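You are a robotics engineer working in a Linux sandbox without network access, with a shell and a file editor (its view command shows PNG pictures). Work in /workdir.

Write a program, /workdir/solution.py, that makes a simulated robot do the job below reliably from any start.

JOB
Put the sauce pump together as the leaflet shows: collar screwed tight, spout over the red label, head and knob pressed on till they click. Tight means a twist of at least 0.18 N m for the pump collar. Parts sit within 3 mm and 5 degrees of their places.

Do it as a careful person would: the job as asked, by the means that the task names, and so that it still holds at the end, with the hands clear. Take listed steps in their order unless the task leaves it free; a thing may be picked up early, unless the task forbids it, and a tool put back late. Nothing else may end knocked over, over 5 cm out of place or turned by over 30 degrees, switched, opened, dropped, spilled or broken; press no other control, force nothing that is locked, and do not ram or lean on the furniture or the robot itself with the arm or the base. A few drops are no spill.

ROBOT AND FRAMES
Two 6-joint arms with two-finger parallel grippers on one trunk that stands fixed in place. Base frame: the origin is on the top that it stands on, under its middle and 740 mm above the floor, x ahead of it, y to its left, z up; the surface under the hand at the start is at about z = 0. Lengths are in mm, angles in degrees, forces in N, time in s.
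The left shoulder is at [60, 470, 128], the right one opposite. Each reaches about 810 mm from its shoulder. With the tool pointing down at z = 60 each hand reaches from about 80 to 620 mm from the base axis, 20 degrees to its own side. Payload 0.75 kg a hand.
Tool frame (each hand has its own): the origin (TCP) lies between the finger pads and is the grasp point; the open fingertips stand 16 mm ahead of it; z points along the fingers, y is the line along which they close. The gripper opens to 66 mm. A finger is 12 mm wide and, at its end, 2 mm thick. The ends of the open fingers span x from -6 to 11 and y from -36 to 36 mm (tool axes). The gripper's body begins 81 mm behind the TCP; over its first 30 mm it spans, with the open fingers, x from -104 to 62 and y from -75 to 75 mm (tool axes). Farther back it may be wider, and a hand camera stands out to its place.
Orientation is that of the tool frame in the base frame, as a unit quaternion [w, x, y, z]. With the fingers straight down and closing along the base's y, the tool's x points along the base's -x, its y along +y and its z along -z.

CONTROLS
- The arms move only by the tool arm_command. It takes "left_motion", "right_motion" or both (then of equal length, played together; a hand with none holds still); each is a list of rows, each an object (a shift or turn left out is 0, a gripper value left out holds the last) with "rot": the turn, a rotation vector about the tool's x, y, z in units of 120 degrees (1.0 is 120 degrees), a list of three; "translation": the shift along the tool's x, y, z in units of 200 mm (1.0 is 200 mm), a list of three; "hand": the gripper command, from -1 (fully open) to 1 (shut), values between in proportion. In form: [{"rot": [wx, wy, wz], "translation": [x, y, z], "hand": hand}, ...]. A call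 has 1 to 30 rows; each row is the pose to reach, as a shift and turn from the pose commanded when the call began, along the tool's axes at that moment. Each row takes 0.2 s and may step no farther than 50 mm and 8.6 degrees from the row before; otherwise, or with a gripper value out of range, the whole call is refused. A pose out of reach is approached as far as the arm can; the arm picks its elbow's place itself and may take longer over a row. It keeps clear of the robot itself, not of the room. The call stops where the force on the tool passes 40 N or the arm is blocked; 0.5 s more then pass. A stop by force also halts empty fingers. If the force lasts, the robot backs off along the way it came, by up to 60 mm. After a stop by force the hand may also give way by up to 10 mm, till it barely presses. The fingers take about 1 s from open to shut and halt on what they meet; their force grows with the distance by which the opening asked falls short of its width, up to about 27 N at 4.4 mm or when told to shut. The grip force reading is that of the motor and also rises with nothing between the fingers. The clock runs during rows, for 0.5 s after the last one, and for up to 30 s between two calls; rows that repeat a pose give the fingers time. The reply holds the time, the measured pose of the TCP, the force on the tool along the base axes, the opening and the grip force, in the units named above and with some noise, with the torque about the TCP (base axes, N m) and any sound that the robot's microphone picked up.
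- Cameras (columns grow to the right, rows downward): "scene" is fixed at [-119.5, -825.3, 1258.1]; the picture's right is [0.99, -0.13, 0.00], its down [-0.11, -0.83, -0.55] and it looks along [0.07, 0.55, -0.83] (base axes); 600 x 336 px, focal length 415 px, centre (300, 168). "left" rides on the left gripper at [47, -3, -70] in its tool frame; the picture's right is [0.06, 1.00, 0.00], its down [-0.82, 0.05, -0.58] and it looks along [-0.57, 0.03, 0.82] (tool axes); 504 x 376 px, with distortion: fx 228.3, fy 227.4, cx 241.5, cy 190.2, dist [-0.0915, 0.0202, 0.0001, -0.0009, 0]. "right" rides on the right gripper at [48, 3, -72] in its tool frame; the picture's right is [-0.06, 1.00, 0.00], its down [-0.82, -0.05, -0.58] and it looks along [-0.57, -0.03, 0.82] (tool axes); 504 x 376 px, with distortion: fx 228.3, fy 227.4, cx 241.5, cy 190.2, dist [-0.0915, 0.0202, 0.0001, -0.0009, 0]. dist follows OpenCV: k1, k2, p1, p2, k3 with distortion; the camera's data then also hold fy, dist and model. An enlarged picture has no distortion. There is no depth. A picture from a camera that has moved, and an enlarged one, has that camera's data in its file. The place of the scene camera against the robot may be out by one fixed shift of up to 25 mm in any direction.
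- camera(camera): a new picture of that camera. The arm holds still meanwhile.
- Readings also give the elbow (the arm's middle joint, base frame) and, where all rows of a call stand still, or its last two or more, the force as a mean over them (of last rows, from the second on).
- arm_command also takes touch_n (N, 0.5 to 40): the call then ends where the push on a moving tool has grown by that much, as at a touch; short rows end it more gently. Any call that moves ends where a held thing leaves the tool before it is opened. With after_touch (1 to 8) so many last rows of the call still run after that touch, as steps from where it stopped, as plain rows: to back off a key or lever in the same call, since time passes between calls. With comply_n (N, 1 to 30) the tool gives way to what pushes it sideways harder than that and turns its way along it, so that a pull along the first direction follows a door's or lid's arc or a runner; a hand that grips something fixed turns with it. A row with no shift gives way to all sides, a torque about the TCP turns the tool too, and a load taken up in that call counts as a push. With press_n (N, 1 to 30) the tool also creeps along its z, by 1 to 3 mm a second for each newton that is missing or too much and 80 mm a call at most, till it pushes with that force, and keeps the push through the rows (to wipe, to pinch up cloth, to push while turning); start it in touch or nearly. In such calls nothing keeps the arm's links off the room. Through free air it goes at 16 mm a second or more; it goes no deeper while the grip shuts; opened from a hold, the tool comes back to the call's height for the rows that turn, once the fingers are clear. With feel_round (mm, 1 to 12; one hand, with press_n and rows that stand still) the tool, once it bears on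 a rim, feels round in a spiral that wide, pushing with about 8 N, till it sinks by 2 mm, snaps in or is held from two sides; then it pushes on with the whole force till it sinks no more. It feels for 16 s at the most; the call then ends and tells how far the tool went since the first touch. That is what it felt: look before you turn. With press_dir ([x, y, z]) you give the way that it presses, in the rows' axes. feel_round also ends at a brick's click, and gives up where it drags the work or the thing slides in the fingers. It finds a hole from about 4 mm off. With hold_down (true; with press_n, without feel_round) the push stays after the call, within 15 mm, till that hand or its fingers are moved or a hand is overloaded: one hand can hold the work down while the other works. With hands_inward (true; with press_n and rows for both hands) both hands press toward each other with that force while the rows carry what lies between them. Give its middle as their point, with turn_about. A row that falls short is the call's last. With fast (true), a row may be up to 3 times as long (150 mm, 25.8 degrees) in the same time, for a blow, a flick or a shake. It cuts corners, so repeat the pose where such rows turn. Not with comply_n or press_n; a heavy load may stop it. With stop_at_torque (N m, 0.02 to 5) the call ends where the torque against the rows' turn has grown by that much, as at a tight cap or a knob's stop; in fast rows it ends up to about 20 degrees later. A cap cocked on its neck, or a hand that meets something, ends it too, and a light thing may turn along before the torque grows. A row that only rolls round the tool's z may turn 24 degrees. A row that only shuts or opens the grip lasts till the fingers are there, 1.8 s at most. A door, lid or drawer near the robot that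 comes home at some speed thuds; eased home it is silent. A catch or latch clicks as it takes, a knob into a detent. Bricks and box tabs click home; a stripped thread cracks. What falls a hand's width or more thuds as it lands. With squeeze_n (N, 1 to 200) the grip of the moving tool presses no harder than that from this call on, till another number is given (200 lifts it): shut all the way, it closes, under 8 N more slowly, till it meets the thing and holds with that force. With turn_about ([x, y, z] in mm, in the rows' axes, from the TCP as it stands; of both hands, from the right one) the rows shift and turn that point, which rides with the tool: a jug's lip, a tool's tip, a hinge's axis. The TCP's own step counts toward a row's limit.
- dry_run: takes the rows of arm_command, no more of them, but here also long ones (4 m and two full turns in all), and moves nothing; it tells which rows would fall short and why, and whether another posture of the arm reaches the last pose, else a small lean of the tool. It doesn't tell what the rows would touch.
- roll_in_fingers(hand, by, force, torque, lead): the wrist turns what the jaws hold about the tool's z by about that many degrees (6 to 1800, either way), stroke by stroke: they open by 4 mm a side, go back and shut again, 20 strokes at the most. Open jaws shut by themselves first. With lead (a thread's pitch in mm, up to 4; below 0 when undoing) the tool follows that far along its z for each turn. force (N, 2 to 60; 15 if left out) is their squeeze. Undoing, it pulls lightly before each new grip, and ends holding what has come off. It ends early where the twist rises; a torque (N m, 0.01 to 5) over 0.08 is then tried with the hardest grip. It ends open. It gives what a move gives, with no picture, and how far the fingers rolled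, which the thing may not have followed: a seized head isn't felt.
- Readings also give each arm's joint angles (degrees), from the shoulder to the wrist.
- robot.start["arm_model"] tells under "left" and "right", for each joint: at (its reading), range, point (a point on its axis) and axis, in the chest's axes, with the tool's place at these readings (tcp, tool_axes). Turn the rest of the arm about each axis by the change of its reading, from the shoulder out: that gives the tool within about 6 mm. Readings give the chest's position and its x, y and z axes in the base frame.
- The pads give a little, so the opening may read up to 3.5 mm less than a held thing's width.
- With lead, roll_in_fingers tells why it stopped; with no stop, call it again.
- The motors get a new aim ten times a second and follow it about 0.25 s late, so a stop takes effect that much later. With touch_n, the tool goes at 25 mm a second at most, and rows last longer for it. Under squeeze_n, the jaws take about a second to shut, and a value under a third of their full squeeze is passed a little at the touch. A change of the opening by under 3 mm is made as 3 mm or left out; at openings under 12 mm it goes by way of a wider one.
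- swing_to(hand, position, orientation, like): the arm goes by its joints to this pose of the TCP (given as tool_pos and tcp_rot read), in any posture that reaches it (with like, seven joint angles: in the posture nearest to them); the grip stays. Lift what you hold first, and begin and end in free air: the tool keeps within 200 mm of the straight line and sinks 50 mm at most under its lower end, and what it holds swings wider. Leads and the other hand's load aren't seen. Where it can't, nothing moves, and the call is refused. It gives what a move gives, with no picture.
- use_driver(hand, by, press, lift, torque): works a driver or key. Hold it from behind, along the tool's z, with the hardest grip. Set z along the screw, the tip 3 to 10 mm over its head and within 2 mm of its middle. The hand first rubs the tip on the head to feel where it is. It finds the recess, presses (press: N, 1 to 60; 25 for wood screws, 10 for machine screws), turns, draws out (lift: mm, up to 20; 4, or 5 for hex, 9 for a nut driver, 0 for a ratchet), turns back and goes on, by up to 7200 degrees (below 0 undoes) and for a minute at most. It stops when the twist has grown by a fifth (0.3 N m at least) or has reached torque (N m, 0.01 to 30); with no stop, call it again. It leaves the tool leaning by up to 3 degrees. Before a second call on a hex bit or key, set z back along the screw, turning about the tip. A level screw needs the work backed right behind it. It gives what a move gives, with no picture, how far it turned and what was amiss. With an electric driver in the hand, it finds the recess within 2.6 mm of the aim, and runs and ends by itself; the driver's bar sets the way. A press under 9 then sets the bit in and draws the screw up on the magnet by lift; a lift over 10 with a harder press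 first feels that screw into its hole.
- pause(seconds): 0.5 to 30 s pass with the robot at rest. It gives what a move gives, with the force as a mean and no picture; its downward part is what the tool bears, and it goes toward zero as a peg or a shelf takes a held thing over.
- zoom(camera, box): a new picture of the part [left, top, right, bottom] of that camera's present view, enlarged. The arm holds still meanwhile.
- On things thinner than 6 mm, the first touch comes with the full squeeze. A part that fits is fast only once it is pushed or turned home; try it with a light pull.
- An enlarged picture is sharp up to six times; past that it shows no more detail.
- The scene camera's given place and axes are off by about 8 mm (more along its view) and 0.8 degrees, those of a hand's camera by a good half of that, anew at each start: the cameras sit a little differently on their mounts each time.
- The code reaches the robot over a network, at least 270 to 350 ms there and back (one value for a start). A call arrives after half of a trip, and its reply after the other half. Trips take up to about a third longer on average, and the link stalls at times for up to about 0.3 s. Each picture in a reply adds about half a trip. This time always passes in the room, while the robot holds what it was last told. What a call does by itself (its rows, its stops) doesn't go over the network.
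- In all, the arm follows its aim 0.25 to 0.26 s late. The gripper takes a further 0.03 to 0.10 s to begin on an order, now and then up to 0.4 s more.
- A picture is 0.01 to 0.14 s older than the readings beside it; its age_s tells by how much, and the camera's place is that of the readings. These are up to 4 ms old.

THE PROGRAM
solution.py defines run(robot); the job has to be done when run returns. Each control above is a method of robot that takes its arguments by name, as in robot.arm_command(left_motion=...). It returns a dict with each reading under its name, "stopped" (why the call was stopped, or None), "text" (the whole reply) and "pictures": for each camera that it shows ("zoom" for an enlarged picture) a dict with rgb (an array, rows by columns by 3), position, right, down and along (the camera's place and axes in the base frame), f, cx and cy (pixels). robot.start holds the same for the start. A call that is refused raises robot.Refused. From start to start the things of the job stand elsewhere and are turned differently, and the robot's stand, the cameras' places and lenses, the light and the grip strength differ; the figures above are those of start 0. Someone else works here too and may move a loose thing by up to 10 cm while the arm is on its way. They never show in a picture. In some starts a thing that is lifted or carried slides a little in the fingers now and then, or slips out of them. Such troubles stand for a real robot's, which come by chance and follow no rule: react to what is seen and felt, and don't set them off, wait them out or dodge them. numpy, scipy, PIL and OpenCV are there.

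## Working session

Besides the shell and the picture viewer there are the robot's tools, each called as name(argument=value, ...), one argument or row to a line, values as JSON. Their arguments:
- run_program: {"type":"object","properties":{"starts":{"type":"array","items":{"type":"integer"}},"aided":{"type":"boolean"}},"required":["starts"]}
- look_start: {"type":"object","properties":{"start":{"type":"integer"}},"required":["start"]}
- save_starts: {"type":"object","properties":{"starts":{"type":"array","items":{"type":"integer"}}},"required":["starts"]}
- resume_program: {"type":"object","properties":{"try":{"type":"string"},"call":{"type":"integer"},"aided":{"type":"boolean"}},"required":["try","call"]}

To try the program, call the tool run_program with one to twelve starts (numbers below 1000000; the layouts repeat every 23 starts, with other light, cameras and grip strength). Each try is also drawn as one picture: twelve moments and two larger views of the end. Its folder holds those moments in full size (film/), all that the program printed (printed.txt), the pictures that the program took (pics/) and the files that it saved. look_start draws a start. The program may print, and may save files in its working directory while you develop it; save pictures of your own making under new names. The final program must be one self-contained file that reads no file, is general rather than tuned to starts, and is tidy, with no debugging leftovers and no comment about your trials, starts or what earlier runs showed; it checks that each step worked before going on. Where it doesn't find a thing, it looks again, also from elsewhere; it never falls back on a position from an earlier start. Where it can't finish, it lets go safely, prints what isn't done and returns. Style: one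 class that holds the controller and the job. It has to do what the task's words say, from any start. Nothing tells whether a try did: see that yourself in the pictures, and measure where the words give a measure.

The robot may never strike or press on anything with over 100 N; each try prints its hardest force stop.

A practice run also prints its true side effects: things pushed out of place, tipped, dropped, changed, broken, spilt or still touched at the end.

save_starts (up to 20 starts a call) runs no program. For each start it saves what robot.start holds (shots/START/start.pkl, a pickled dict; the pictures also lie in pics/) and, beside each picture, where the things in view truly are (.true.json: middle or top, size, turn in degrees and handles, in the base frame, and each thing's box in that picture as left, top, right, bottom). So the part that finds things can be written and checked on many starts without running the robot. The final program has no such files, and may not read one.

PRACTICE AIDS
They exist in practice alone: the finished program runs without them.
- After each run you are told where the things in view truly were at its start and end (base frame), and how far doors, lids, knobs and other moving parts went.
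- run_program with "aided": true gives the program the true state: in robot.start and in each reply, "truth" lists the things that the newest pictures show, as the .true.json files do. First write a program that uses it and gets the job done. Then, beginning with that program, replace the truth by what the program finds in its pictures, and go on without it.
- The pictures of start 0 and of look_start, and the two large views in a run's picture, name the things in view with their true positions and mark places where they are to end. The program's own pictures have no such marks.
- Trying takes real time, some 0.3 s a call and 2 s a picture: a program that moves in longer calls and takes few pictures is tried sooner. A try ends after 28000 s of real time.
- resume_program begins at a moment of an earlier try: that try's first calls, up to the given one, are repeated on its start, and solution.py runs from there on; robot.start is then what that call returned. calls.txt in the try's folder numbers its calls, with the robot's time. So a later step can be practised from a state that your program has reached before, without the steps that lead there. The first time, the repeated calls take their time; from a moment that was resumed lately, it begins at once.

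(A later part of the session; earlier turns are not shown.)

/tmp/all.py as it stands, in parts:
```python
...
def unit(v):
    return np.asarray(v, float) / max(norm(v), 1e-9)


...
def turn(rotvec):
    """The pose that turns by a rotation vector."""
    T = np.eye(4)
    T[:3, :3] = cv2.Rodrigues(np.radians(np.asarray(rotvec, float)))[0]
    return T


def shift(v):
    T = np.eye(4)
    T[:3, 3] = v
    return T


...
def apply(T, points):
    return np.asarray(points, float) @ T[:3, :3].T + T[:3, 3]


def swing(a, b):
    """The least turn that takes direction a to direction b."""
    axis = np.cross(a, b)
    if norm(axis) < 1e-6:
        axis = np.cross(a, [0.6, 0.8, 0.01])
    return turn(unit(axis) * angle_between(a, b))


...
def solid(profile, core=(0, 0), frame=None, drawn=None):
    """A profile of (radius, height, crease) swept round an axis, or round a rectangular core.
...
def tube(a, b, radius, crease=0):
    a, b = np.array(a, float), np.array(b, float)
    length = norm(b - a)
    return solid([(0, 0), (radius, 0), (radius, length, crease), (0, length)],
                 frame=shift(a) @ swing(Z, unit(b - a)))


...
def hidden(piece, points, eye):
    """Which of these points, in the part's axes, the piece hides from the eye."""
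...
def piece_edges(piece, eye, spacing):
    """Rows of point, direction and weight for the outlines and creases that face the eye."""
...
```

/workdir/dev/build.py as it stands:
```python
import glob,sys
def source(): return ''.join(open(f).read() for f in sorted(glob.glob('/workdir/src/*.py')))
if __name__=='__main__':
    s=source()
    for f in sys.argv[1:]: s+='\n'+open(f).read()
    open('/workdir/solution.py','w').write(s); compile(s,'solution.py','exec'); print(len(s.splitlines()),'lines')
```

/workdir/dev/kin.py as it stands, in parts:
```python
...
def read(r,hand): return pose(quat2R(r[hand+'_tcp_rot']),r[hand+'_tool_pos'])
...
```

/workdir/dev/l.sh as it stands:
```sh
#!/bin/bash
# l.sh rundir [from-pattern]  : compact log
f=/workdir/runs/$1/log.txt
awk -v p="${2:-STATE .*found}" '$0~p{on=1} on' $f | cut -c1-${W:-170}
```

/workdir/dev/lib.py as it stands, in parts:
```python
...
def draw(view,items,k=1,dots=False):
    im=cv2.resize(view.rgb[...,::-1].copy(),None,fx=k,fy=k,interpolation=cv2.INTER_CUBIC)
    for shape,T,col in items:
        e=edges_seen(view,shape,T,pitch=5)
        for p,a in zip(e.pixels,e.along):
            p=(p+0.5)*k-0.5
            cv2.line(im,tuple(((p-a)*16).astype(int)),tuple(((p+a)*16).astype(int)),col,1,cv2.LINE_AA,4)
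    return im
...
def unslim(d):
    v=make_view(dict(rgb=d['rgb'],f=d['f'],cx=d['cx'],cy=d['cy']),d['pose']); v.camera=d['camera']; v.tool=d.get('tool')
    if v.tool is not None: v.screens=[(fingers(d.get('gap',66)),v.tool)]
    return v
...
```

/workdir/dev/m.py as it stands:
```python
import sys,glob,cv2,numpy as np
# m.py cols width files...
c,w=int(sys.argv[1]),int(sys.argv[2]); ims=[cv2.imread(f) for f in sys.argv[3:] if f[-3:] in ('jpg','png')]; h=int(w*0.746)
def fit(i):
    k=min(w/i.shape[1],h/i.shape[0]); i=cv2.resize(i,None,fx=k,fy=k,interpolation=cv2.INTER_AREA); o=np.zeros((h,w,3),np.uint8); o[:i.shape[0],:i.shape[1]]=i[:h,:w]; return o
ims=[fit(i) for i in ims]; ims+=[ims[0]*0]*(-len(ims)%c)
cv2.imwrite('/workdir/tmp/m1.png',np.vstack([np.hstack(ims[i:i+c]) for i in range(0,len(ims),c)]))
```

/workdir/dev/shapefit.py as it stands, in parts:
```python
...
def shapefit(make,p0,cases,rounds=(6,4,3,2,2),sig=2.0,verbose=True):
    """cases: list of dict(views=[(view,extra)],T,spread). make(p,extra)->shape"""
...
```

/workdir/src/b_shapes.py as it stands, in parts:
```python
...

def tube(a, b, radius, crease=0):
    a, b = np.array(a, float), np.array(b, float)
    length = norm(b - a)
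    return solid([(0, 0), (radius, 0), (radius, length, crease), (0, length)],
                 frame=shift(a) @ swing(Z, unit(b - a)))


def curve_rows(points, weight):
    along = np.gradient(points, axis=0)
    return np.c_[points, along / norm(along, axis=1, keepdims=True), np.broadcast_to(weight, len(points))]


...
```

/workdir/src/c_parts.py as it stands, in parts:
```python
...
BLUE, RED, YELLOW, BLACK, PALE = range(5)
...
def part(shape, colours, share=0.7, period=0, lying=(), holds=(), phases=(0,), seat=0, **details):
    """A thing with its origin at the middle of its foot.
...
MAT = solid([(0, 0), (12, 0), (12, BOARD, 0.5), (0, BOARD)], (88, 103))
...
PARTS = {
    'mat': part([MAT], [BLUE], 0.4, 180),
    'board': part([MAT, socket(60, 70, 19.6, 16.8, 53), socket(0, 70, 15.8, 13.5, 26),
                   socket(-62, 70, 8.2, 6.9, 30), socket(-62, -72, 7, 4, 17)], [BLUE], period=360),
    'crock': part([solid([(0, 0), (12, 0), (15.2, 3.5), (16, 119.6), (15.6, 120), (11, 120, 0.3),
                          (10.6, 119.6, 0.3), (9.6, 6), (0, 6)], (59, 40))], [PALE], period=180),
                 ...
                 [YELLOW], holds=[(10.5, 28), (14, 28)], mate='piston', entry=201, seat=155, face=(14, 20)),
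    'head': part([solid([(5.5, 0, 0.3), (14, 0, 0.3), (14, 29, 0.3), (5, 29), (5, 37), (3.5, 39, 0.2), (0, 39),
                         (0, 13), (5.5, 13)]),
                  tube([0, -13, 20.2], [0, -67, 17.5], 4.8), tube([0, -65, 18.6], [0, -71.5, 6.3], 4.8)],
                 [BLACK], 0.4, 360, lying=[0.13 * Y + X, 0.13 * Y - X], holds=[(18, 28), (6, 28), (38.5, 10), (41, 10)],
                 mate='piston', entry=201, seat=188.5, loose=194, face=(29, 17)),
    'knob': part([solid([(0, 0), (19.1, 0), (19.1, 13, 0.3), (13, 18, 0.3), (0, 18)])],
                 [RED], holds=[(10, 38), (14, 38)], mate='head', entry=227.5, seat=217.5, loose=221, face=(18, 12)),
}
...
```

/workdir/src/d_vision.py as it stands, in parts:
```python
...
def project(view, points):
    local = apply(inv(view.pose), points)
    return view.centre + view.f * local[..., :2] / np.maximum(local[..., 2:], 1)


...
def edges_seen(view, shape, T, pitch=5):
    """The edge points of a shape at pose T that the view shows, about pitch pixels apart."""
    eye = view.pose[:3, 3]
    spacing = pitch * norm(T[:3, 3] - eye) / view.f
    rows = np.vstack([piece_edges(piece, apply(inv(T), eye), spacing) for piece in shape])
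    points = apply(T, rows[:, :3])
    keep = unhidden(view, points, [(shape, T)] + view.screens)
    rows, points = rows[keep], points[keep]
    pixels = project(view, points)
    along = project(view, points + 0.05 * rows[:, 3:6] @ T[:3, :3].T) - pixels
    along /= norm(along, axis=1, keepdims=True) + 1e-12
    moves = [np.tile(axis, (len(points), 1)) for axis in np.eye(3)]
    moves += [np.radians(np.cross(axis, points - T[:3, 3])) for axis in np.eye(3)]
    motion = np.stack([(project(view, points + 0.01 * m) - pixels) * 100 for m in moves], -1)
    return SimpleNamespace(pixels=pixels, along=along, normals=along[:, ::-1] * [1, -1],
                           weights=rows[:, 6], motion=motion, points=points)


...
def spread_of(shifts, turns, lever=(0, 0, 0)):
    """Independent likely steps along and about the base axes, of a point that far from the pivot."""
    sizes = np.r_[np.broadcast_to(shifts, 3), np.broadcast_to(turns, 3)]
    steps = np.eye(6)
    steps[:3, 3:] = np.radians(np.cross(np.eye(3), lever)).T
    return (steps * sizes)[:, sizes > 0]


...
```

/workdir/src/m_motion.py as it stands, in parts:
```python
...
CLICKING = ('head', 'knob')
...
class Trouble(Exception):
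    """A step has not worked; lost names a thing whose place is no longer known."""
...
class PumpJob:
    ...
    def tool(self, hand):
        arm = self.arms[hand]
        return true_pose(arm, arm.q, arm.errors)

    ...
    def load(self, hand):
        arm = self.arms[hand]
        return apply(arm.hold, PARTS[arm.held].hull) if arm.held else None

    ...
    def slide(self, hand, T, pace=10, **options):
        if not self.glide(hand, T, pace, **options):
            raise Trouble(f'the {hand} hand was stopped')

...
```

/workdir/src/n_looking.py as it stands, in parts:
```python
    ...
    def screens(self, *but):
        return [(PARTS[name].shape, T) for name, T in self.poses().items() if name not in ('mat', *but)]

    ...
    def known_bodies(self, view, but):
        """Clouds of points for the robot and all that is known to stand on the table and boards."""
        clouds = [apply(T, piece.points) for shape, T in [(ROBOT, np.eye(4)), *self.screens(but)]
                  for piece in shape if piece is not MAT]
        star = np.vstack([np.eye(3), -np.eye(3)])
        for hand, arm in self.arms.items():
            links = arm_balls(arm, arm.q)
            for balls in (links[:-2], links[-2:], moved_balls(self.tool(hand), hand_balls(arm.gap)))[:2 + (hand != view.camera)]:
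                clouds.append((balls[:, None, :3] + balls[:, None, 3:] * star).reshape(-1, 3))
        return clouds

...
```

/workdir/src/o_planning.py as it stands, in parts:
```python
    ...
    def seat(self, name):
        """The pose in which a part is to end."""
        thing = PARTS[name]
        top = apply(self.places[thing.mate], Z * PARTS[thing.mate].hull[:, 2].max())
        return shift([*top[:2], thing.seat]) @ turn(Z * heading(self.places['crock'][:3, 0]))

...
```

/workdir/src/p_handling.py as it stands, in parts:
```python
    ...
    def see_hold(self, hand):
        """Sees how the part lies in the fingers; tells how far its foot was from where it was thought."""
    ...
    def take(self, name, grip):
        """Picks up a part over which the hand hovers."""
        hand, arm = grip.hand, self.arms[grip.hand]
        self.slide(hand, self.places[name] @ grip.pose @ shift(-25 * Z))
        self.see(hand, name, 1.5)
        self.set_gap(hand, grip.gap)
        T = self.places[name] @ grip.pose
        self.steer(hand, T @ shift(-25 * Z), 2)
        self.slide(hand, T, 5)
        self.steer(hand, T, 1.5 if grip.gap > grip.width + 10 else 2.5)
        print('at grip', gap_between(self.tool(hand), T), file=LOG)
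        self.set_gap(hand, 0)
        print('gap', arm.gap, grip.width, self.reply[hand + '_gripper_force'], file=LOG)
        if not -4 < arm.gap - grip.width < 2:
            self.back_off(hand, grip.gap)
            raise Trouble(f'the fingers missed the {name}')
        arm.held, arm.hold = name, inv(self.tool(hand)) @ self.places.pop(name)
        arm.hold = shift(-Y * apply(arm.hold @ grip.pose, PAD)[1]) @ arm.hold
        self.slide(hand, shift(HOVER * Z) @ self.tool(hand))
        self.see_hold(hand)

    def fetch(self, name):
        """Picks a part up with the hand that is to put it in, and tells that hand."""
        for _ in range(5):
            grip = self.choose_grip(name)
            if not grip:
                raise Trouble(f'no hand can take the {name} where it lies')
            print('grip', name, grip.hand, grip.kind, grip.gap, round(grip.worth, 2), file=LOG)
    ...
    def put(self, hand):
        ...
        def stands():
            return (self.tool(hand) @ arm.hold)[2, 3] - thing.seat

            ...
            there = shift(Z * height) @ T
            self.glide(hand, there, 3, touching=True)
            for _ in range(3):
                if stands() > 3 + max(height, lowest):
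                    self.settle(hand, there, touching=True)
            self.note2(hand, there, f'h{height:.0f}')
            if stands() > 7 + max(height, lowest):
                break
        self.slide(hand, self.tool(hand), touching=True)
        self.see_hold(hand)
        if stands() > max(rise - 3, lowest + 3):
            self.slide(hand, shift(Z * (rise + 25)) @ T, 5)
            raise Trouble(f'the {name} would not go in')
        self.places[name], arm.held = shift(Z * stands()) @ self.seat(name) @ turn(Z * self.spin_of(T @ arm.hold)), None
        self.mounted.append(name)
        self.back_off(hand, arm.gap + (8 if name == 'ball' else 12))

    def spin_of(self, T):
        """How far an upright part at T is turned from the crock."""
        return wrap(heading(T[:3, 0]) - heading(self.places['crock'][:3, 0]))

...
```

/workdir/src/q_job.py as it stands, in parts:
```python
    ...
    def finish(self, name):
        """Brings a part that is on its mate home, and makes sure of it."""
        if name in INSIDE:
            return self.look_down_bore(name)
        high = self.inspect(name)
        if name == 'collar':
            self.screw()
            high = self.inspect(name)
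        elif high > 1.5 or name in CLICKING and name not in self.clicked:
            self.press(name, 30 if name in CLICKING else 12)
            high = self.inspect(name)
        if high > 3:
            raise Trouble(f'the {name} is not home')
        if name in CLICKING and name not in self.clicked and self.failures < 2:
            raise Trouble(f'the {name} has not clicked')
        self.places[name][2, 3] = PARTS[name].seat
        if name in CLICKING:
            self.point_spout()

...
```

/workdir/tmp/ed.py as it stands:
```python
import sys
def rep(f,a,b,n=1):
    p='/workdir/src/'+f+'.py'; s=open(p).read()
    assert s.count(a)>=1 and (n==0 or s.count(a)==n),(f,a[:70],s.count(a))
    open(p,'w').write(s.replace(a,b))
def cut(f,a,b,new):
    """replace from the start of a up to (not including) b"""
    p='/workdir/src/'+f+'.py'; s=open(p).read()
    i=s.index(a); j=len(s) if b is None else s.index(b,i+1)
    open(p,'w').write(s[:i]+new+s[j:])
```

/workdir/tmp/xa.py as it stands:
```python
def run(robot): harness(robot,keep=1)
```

View /workdir/runs/024_start6/film.png

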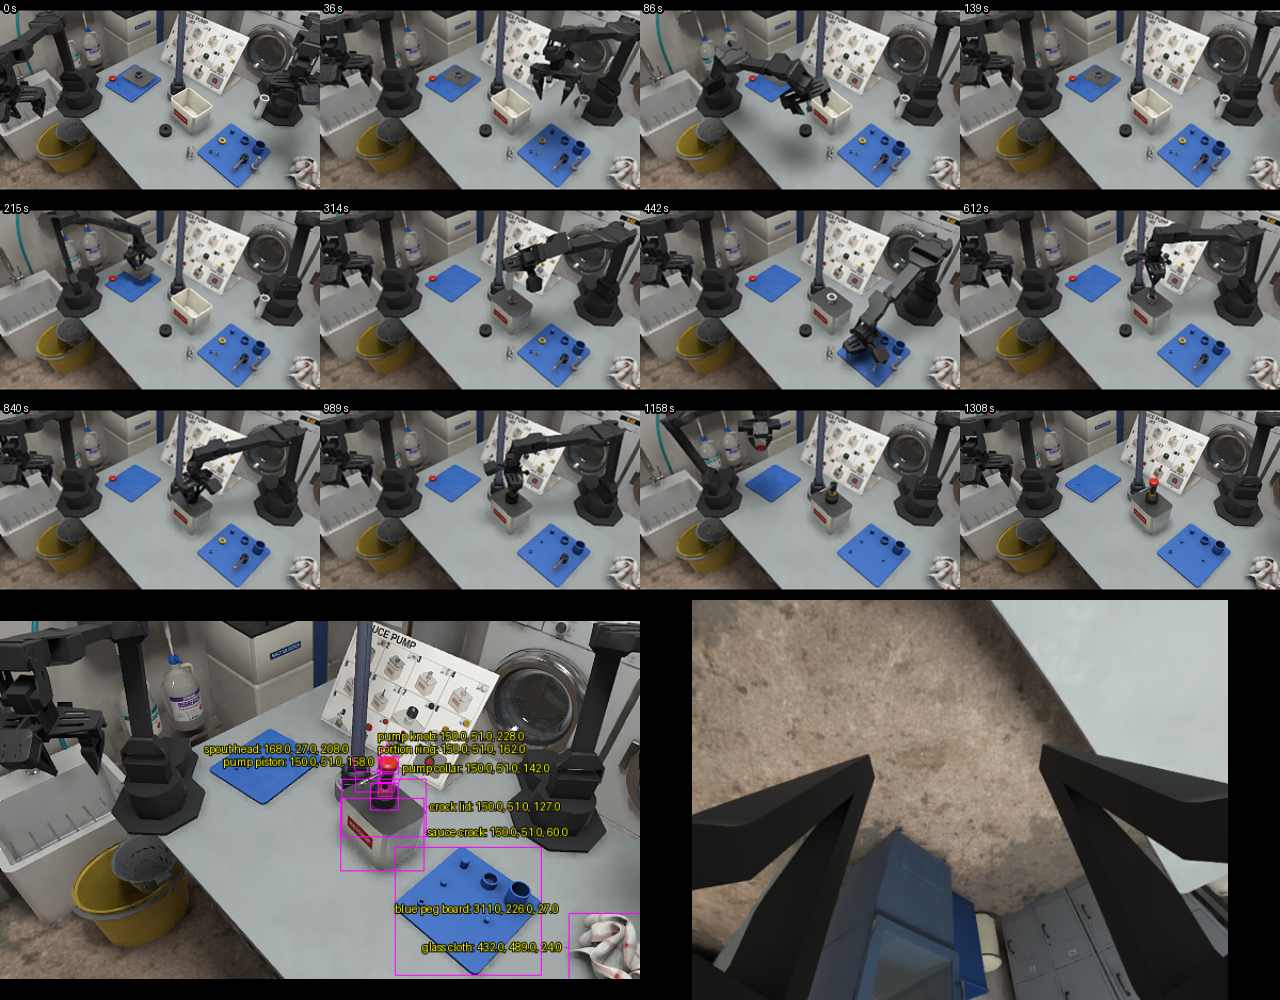

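```bash
cd /workdir; python3 dev/m.py 4 500 runs/024_start6/fits/0{422,424,441,459,478,513,532,537}*; cat dev/shapefit.py | head -40
```

```text
from scipy.spatial import cKDTree
def shapefit(make,p0,cases,rounds=(6,4,3,2,2),sig=2.0,verbose=True):
    """cases: list of dict(views=[(view,extra)],T,spread). make(p,extra)->shape"""
    p=np.array(p0,float); sig=np.broadcast_to(sig,len(p))
    for c in cases: c.setdefault('pose',c['T'])
    for reach in rounds:
        n=len(p); H=np.diag(1/sig**2); g=(np.array(p0)-p)/sig**2; cache={}
        def mk(k,x):
            if (k,x) not in cache:
                q=p.copy()
                if k>=0: q[k]+=0.05
                cache[k,x]=make(q,x)
            return cache[k,x]
        for c in cases:
            A=[];B=[];r=[];w=[]
            for v,x in c['views']:
                e=edges_seen(v,mk(-1,x),c['pose'],4)
                if len(e.pixels)<5: continue
                off,cl=match_edges(v,e,reach); J=[]
                eye=apply(inv(c['pose']),v.pose[:3,3]); sp=0.7*norm(c['pose'][:3,3]-v.pose[:3,3])/v.f
                def dist(k):
                    rows=np.vstack([piece_edges(pc,eye,sp) for pc in mk(k,x)]); P=apply(c['pose'],rows[:,:3])
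                    i=cKDTree(P).query(e.points)[1]; a=project(v,P[i]); t=project(v,P[i]+.05*rows[i,3:6]@c['pose'][:3,:3].T)-a
                    nn=t[:,::-1]*[1,-1]/(norm(t,axis=1)[:,None]+1e-12); nn*=np.sign((nn*e.normals).sum(1))[:,None]
                    return ((a-e.pixels)*nn).sum(1)
                d0=dist(-1); lim=3*v.f/norm(c['pose'][:3,3]-v.pose[:3,3])
                J=np.array([(dist(k)-d0)/.05 for k in range(n)]).T; good=abs(J).max(1)<lim
                A.append(J*good[:,None]); B.append(np.einsum('ni,nij->nj',e.normals,e.motion)@c['spread']); r.append(off); w.append(good*e.weights*cl/(1+(off/(reach/2))**2)**2)
            A=np.vstack(A);B=np.vstack(B);r=np.concatenate(r);w=np.concatenate(w)
            u=np.linalg.lstsq(c['spread'],gap_between(c['T'],c['pose']),rcond=None)[0]
            Hb=inv(B.T@(B*w[:,None])+np.eye(len(u))); Hab=A.T@(B*w[:,None]); gb=B.T@(w*r)-u
            H+=A.T@(A*w[:,None])-Hab@Hb@Hab.T; g+=A.T@(w*r)-Hab@Hb@gb; c['_']=(Hb,Hab,gb); c['rms']=np.sqrt((w*r*r).sum()/w.sum()); c['w']=w.mean()
        d=np.linalg.solve(H,g); p+=d
        for c in cases:
            Hb,Hab,gb=c['_']; c['pose']=nudged(c['pose'],c['spread']@(Hb@(gb-Hab.T@d)))
    if verbose: print('p',np.round(p,2).tolist(),'\nsd',np.sqrt(np.diag(inv(H))),'\nrms',np.array([c['rms'] for c in cases]),'\nw',np.array([c['w'] for c in cases]))
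    return p
```

View /workdir/tmp/m1.png

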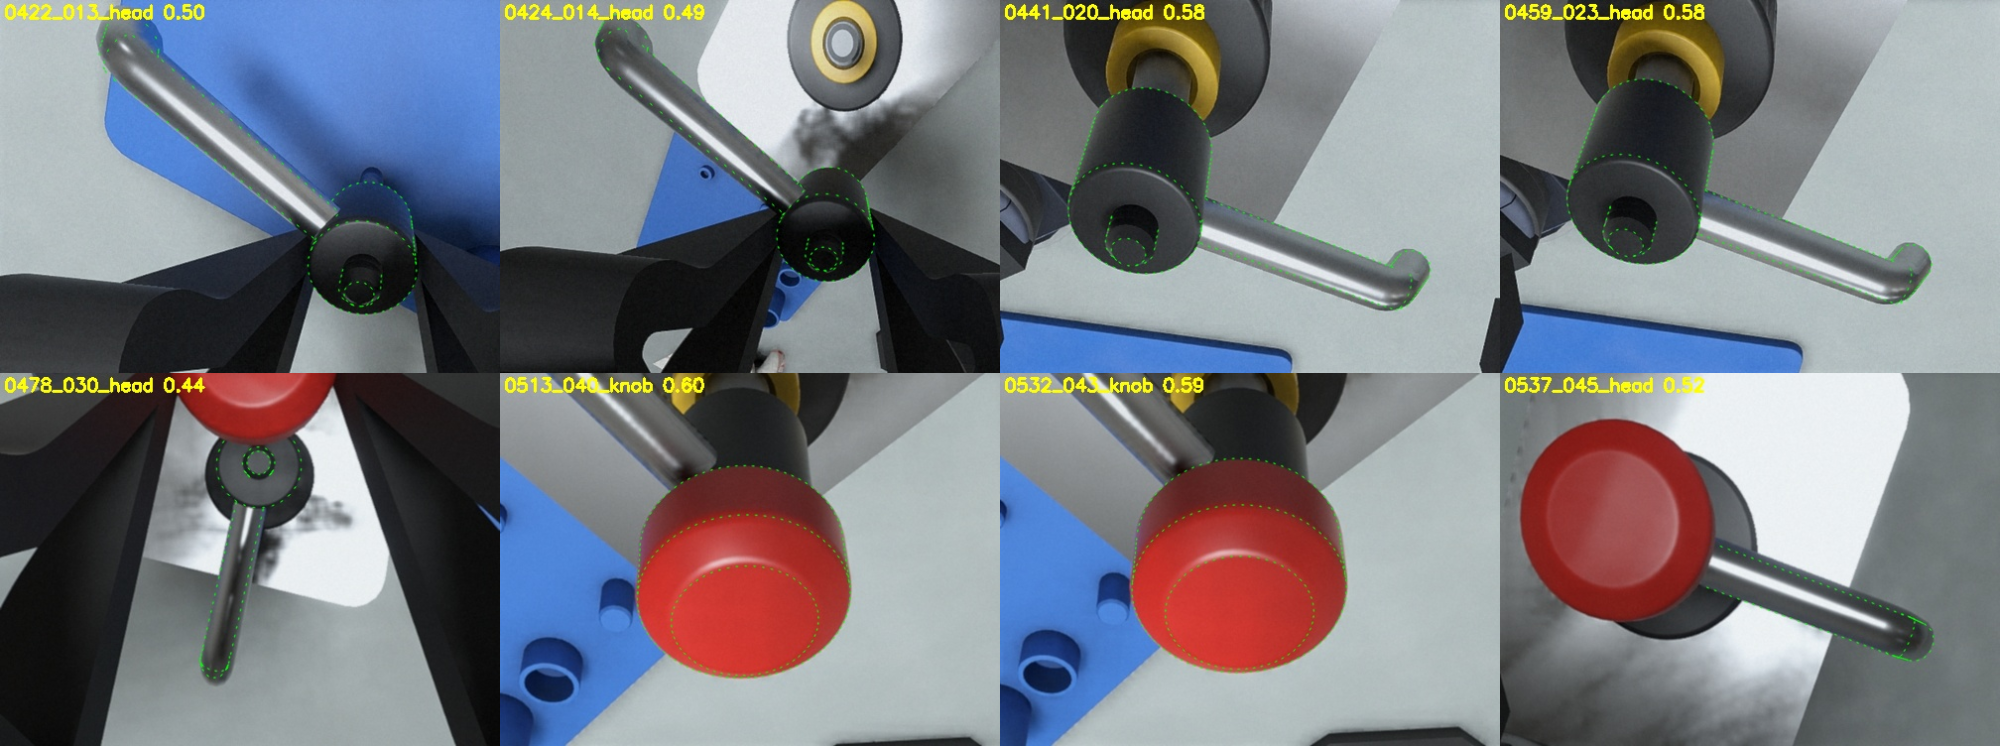

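```bash
cd /workdir; cat > tmp/e4.py <<'E'
exec(open('/workdir/dev/lib.py').read()); exec(open('/workdir/dev/shapefit.py').read())
def cases(name,pats):
    out=[]
    for f in sorted(sum((glob.glob(p) for p in pats),[])):
        d,n,T,pose,poses,t=pickle.load(open(f,'rb'))
        if n!=name or d['camera']=='scene' or not t or norm(apply(pose,PARTS[n].middle)-t['centre'])>8: continue
        v=unslim(d); v.screens+=[(PARTS[k].shape,P) for k,P in poses.items() if k not in(n,'mat')]
        out.append(dict(views=[(v,0)],T=pose,spread=spread_of(2,2),f=f)); size=t['size']
    print(name,len(out),size); return out
def capsule(a,b,r):
    a,b=np.array(a,float),np.array(b,float); L=norm(b-a)
    return solid([(0,0),(r,0),(r,L),(.87*r,L+.5*r),(.5*r,L+.87*r),(0,L+r)],frame=shift(a)@swing(Z,unit(b-a)))
def head(p,x=0):
    r,h,c,cz,pr,ph,pc,z0,y1,z1,y2,z2,tr=p
    return [solid([(5.5,0,.3),(r,0,.3),(r,h-cz,.2),(r-c,h,.2),(pr,h),(pr,ph-2),(pc,ph,.2),(0,ph),(0,13),(5.5,13)]),
       capsule([0,-13,z0],[0,y1,z1],tr),tube([0,y1,z1],[0,y2,z2],tr)]
def knob(p,x=0):
    r,h1,r2,h,cb=p
    return [solid([(0,0),(r-cb,0),(r,cb),(r,h1,.3),(r2,h,.3),(0,h)])]
if __name__=='__main__':
    C=cases('head',['runs/024*/fits/*head.pkl','runs/023*/fits/*head.pkl'])
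    p=shapefit(head,[14,29,1,1,5,39,3.5,20.2,-66,17.6,-71.5,6.3,4.9],C,sig=np.array([.02,1,.5,.5,.5,1,1,1,2,2,2,2,.5]))
    ims=[draw(c['views'][0][0],[(head(p),c['pose'],(0,255,0))]) for c in C]
    C=cases('knob',['runs/024*/fits/*knob.pkl'])
    p=shapefit(knob,[19,13,14,18,0.5],C,sig=np.array([.02,1,1,1,.3]))
    ims=ims[:12:2]+[draw(c['views'][0][0],[(knob(p),c['pose'],(0,255,0))]) for c in (C[0],C[-1])]
    cv2.imwrite('tmp/m1.png',np.vstack([np.hstack(ims[:4]),np.hstack(ims[4:8])]))
E
python3 tmp/e4.py
```

```text
head 15 [28.0, 89.0, 39.0]
p [13.99, 30.0, 0.59, 1.16, 5.07, 39.33, 3.39, 20.22, -65.92, 16.89, -71.75, 5.68, 5.06] 
sd [0.02 0.18 0.04 0.1  0.03 0.23 0.06 0.18 0.25 0.49 0.3  0.56 0.02] 
rms [0.46 0.48 0.45 0.5  0.38 0.37 0.36 0.43 0.49 0.42 0.46 0.47 0.58 0.53 0.38] 
w [0.35 0.33 0.38 0.32 0.37 0.37 0.38 0.32 0.37 0.41 0.38 0.37 0.29 0.34 0.43]
knob 14 [38.0, 38.0, 18.0]
p [19.01, 13.49, 13.24, 18.9, 1.4] 
sd [0.02 0.11 0.03 0.1  0.12] 
rms [0.37 0.36 0.32 0.26 0.29 0.3  0.33 0.26 0.28 0.3  0.33 0.4  0.22 0.43] 
w [0.44 0.44 0.43 0.51 0.48 0.48 0.46 0.51 0.49 0.47 0.46 0.42 0.5  0.39]
```

View /workdir/tmp/m1.png

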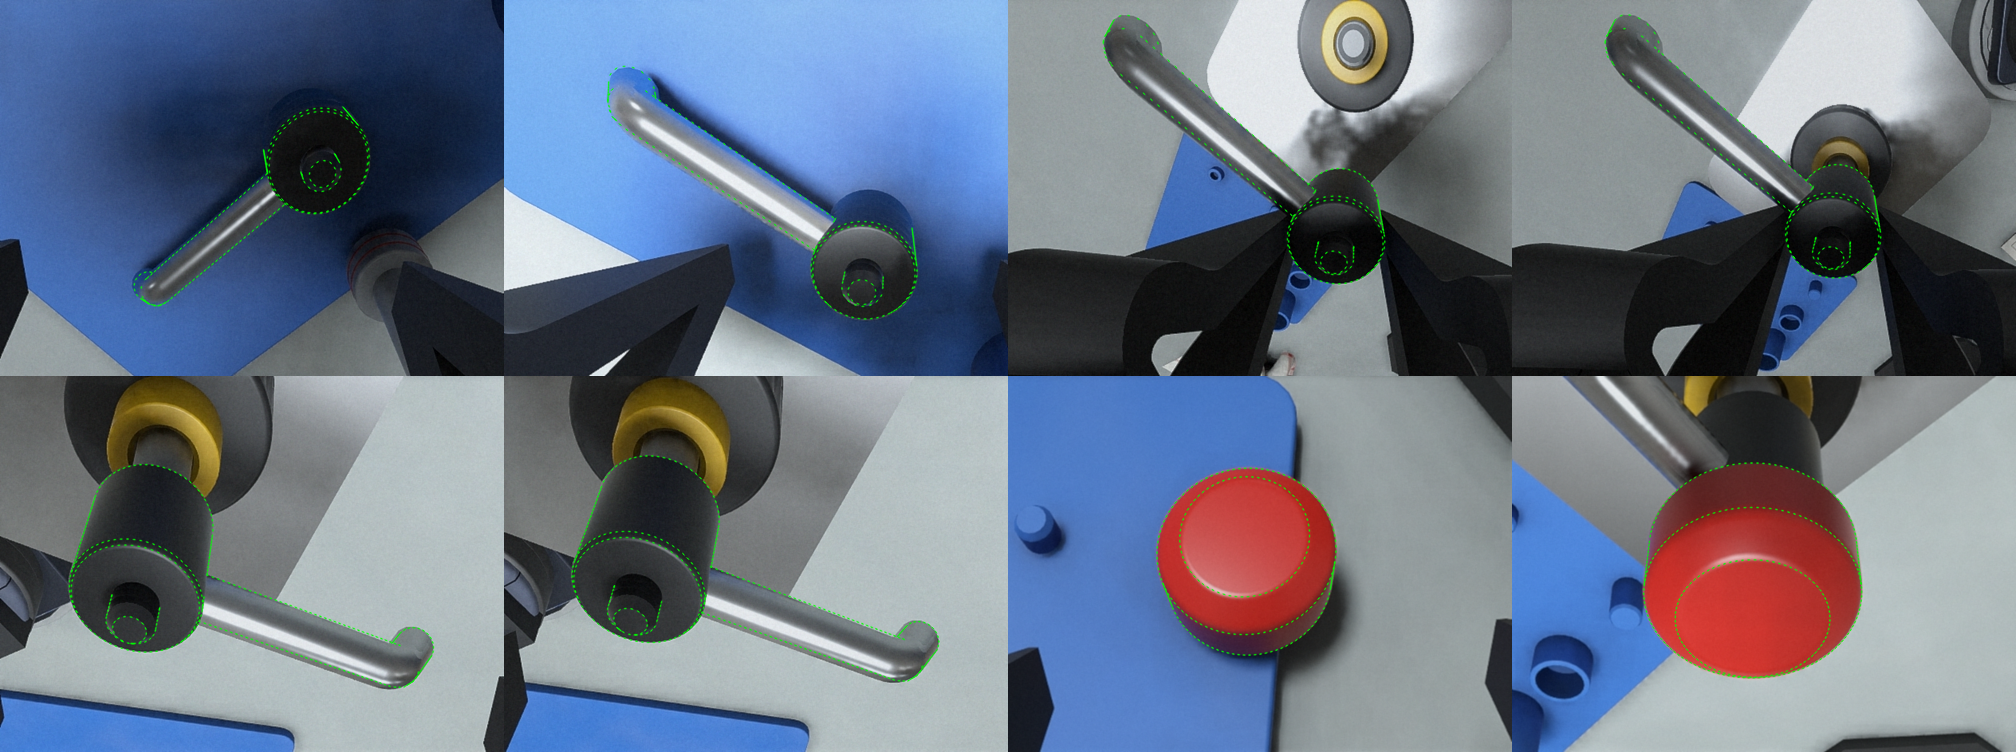

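```bash
cd /workdir; cat > tmp/e5.py <<'E'
exec(open('/workdir/dev/lib.py').read())
d,n,T,pose,poses,t=pickle.load(open(glob.glob('runs/024_start6/fits/0424*.pkl')[0],'rb'))
v=unslim(d); eye=v.pose[:3,3]; print(apply(inv(pose),eye))
rows=piece_edges(PARTS['head'].shape[0],apply(inv(pose),eye),2); pts=apply(pose,rows[rows[:,2]<.1,:3]); print(len(pts))
for k,(shape,P) in {'fingers':v.screens[0],**{k:(PARTS[k].shape,P) for k,P in {**poses,'head':pose}.items()}}.items():
    for i,piece in enumerate(shape):
        h=hidden(piece,apply(inv(P),pts),apply(inv(P),eye))
        if h.any(): print(k,i,h.sum())
E
python3 tmp/e5.py
```

```text
[-31.6  -22.42 103.78]
25
head 0 9
head 1 1
```

```bash
cd /workdir; cat >> tmp/e5.py <<'E'
e=edges_seen(v,PARTS['head'].shape,pose); L=apply(inv(pose),e.points); print(len(L),(L[:,2]<.1).sum(), e.pixels[L[:,2]<.1].round().tolist()); print(project(v,pts).round().tolist())
cv2.imwrite('tmp/m1.png',draw(v,[(PARTS['head'].shape,pose,(0,255,0))],3)[350:950,700:1300])
E
python3 tmp/e5.py
```

```text
[-31.6  -22.42 103.78]
25
head 0 9
head 1 1
188 16 [[368.0, 195.0], [366.0, 190.0], [364.0, 185.0], [360.0, 181.0], [356.0, 177.0], [351.0, 174.0], [346.0, 171.0], [341.0, 169.0], [335.0, 168.0], [329.0, 168.0], [323.0, 169.0], [318.0, 170.0], [313.0, 172.0], [308.0, 175.0], [304.0, 179.0], [300.0, 183.0]]
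[[325.0, 219.0], [330.0, 221.0], [336.0, 220.0], [341.0, 218.0], [344.0, 214.0], [346.0, 209.0], [317.0, 205.0], [318.0, 210.0], [320.0, 215.0], [369.0, 197.0], [367.0, 191.0], [364.0, 186.0], [360.0, 181.0], [356.0, 177.0], [351.0, 173.0], [345.0, 171.0], [339.0, 169.0], [332.0, 168.0], [326.0, 168.0], [320.0, 170.0], [314.0, 172.0], [309.0, 175.0], [304.0, 179.0], [300.0, 184.0], [297.0, 189.0]]
```

View /workdir/tmp/m1.png

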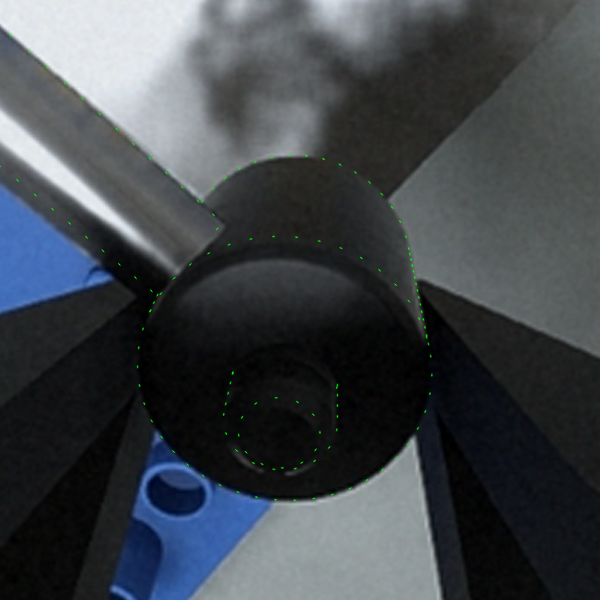

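```bash
cd /workdir; cat > tmp/e6.py <<'E'
__name__='x'; exec(open('/workdir/tmp/e4.py').read())
C=cases('head',['runs/024*/fits/*head.pkl','runs/023*/fits/*head.pkl'])
p=shapefit(head,[14,30,.6,1.1,5,39.3,3.4,20,-65,17.6,-70,6.3,5.9],C,rounds=(3,3,2,2),sig=np.array([.02,1,.5,.5,.5,1,1,1,2,2,2,2,.5]))
ims=[]
for k in (2,4,8,10,13,14):
    c=C[k]; v=c['views'][0][0]; im=draw(v,[(head(p),c['pose'],(0,255,0))],2); x,y=(project(v,apply(c['pose'],[0,-42,17]))*2).astype(int); x=np.clip(x,320,1008-320); y=np.clip(y,200,752-200); ims.append(im[y-200:y+200,x-320:x+320])
cv2.imwrite('tmp/m1.png',np.vstack([np.hstack(ims[:3]),np.hstack(ims[3:])]))
E
python3 tmp/e6.py
```

```text
head 15 [28.0, 89.0, 39.0]
p [14.0, 29.72, 0.52, 1.03, 5.06, 38.97, 3.45, 20.76, -64.59, 18.6, -70.61, 6.63, 5.49] 
sd [0.02 0.18 0.04 0.11 0.03 0.22 0.06 0.16 0.15 0.29 0.18 0.33 0.02] 
rms [0.46 0.38 0.38 0.54 0.38 0.4  0.39 0.4  0.39 0.41 0.38 0.43 0.45 0.51 0.48] 
w [0.31 0.46 0.46 0.3  0.42 0.39 0.4  0.4  0.48 0.45 0.48 0.44 0.39 0.36 0.52]
```

View /workdir/tmp/m1.png

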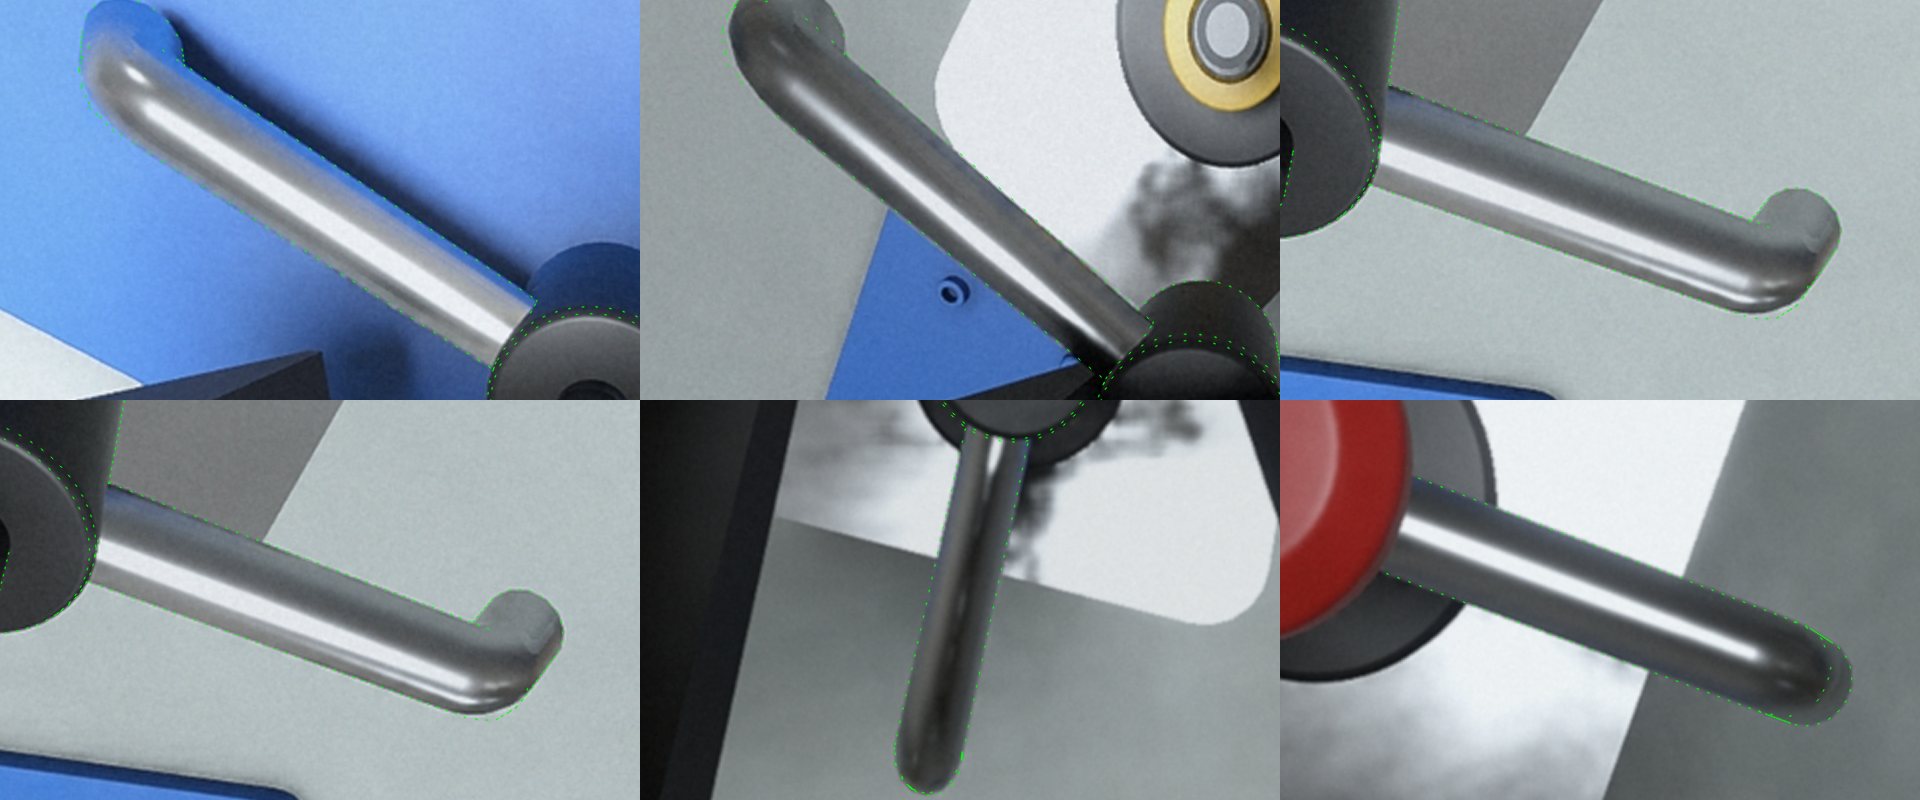

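```bash
cd /workdir; cat > tmp/p1.py <<'E'
exec(open('/workdir/tmp/ed.py').read())
cut('b_shapes','def tube(','def curve_rows','''def tube(a, b, radius, rounded=False):
    length = norm(np.subtract(b, a))
    dome = [(1, 0), (0.87, 0.5), (0.5, 0.87), (0, 1)] if rounded else [(1, 0), (0, 0)]
    return solid([(0, 0), (radius, 0), *(radius * np.array(dome) + [0, length])],
                 frame=shift(a) @ swing(Z, unit(np.subtract(b, a))))


''')
cut('c_parts',"    'head': part([solid(","                 [BLACK], 0.4","""    'head': part([solid([(5.5, 0, 0.3), (14, 0, 0.3), (14, 28.7), (13.5, 29.7, 0.3), (5, 29.7), (5, 37),
                         (3.5, 39, 0.2), (0, 39), (0, 13), (5.5, 13)]),
                  tube([0, -13, 20.8], [0, -64, 18.5], 5.5, True), tube([0, -64.6, 18.3], [0, -70.6, 6.6], 5.5)],
""")
rep('c_parts',"face=(29, 17)","face=(29.7, 17)")
rep('c_parts',"(19.1, 0), (19.1, 13, 0.3), (13, 18, 0.3)","(18.5, 0), (19, 0.5), (19, 12.6, 0.3), (13.2, 18, 0.3)")
rep('c_parts',"seat=217.5, loose=221","seat=218.3, loose=222")
rep('n_looking',"        return [(PARTS[name].shape, T) for name, T in self.poses().items() if name not in ('mat', *but)]","        return [([piece for piece in PARTS[name].shape if piece is not MAT], T)\n                for name, T in self.poses().items() if name not in but]")
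rep('n_looking',"for piece in shape if piece is not MAT]","for piece in shape]")
rep('p_handling',"""        self.slide(hand, self.tool(hand), touching=True)
        self.see_hold(hand)
        if stands() > max(rise - 3, lowest + 3):
            self.slide(hand, shift(Z * (rise + 25)) @ T, 5)
            raise Trouble(f'the {name} would not go in')
        self.places[name], arm.held = shift(Z * stands()) @ self.seat(name) @ turn(Z * self.spin_of(T @ arm.hold)), None
        self.mounted.append(name)
""","""        self.see_hold(hand)
        if stands() > max(rise - 3, lowest + 3):
            self.slide(hand, shift(Z * (rise + 25)) @ T, 5, touching=True)
            raise Trouble(f'the {name} would not go in')
        self.places[name], arm.held = shift(Z * stands()) @ self.seat(name) @ turn(Z * self.spin_of(T @ arm.hold)), None
        self.mounted.append(name)
        self.slide(hand, self.tool(hand), touching=True)
""")
rep('q_job',"30 if name in CLICKING","45 if name in CLICKING")
E
python3 tmp/p1.py; python3 dev/build.py dev/dbg.py tmp/xa.py
cat > dev/s.py <<'E'
import sys,glob,re
# s.py runprefix : one-line-per-event summary
for d in sorted(glob.glob('/workdir/runs/'+sys.argv[1]+'*')):
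    L=open(d+'/log.txt').read().splitlines(); out=[]; last=''
    for i,l in enumerate(L):
        if l.startswith('grip'): w=l.split(); out.append(' '.join(w[1:]).replace(', ',',').replace('left','L').replace('right','R'))
        elif l.startswith('TROUBLE'): out.append(f'\n   !! {l[8:]} @'+next((x.split()[-1] for x in L[i:] if x.startswith('STATE')),'?'))
        elif l.startswith('screw'): out.append(l.replace('screw','scr')[:22])
        elif l.startswith('spout'): out.append('sp%.1f'%float(l.split()[-1]))
        elif l.startswith('stopped') and 'torque' not in l: out.append('\n   '+l[:110])
        elif l.startswith('  ERR'):
            m=re.search(r'\] \d+ (\[.*\]|None)',l)
            if m.group(1)=='None' or max(abs(float(x)) for x in m.group(1).strip('[]').split())>6: out.append('ERR '+l.split()[1]+' '+m.group(1))
        elif l.startswith('CRASH'): out.append('\n   CRASH '+' | '.join(x.strip() for x in L[-8:-1] if 'File' in x or 'Error' in x or 'Trouble' in x)[-300:])
        elif l.startswith('cpu'): last=l
        elif l.startswith('END'): out.append('END')
    print(d.split('/')[-1],last,'; '.join(out))
E
```

```text
1890 lines
```

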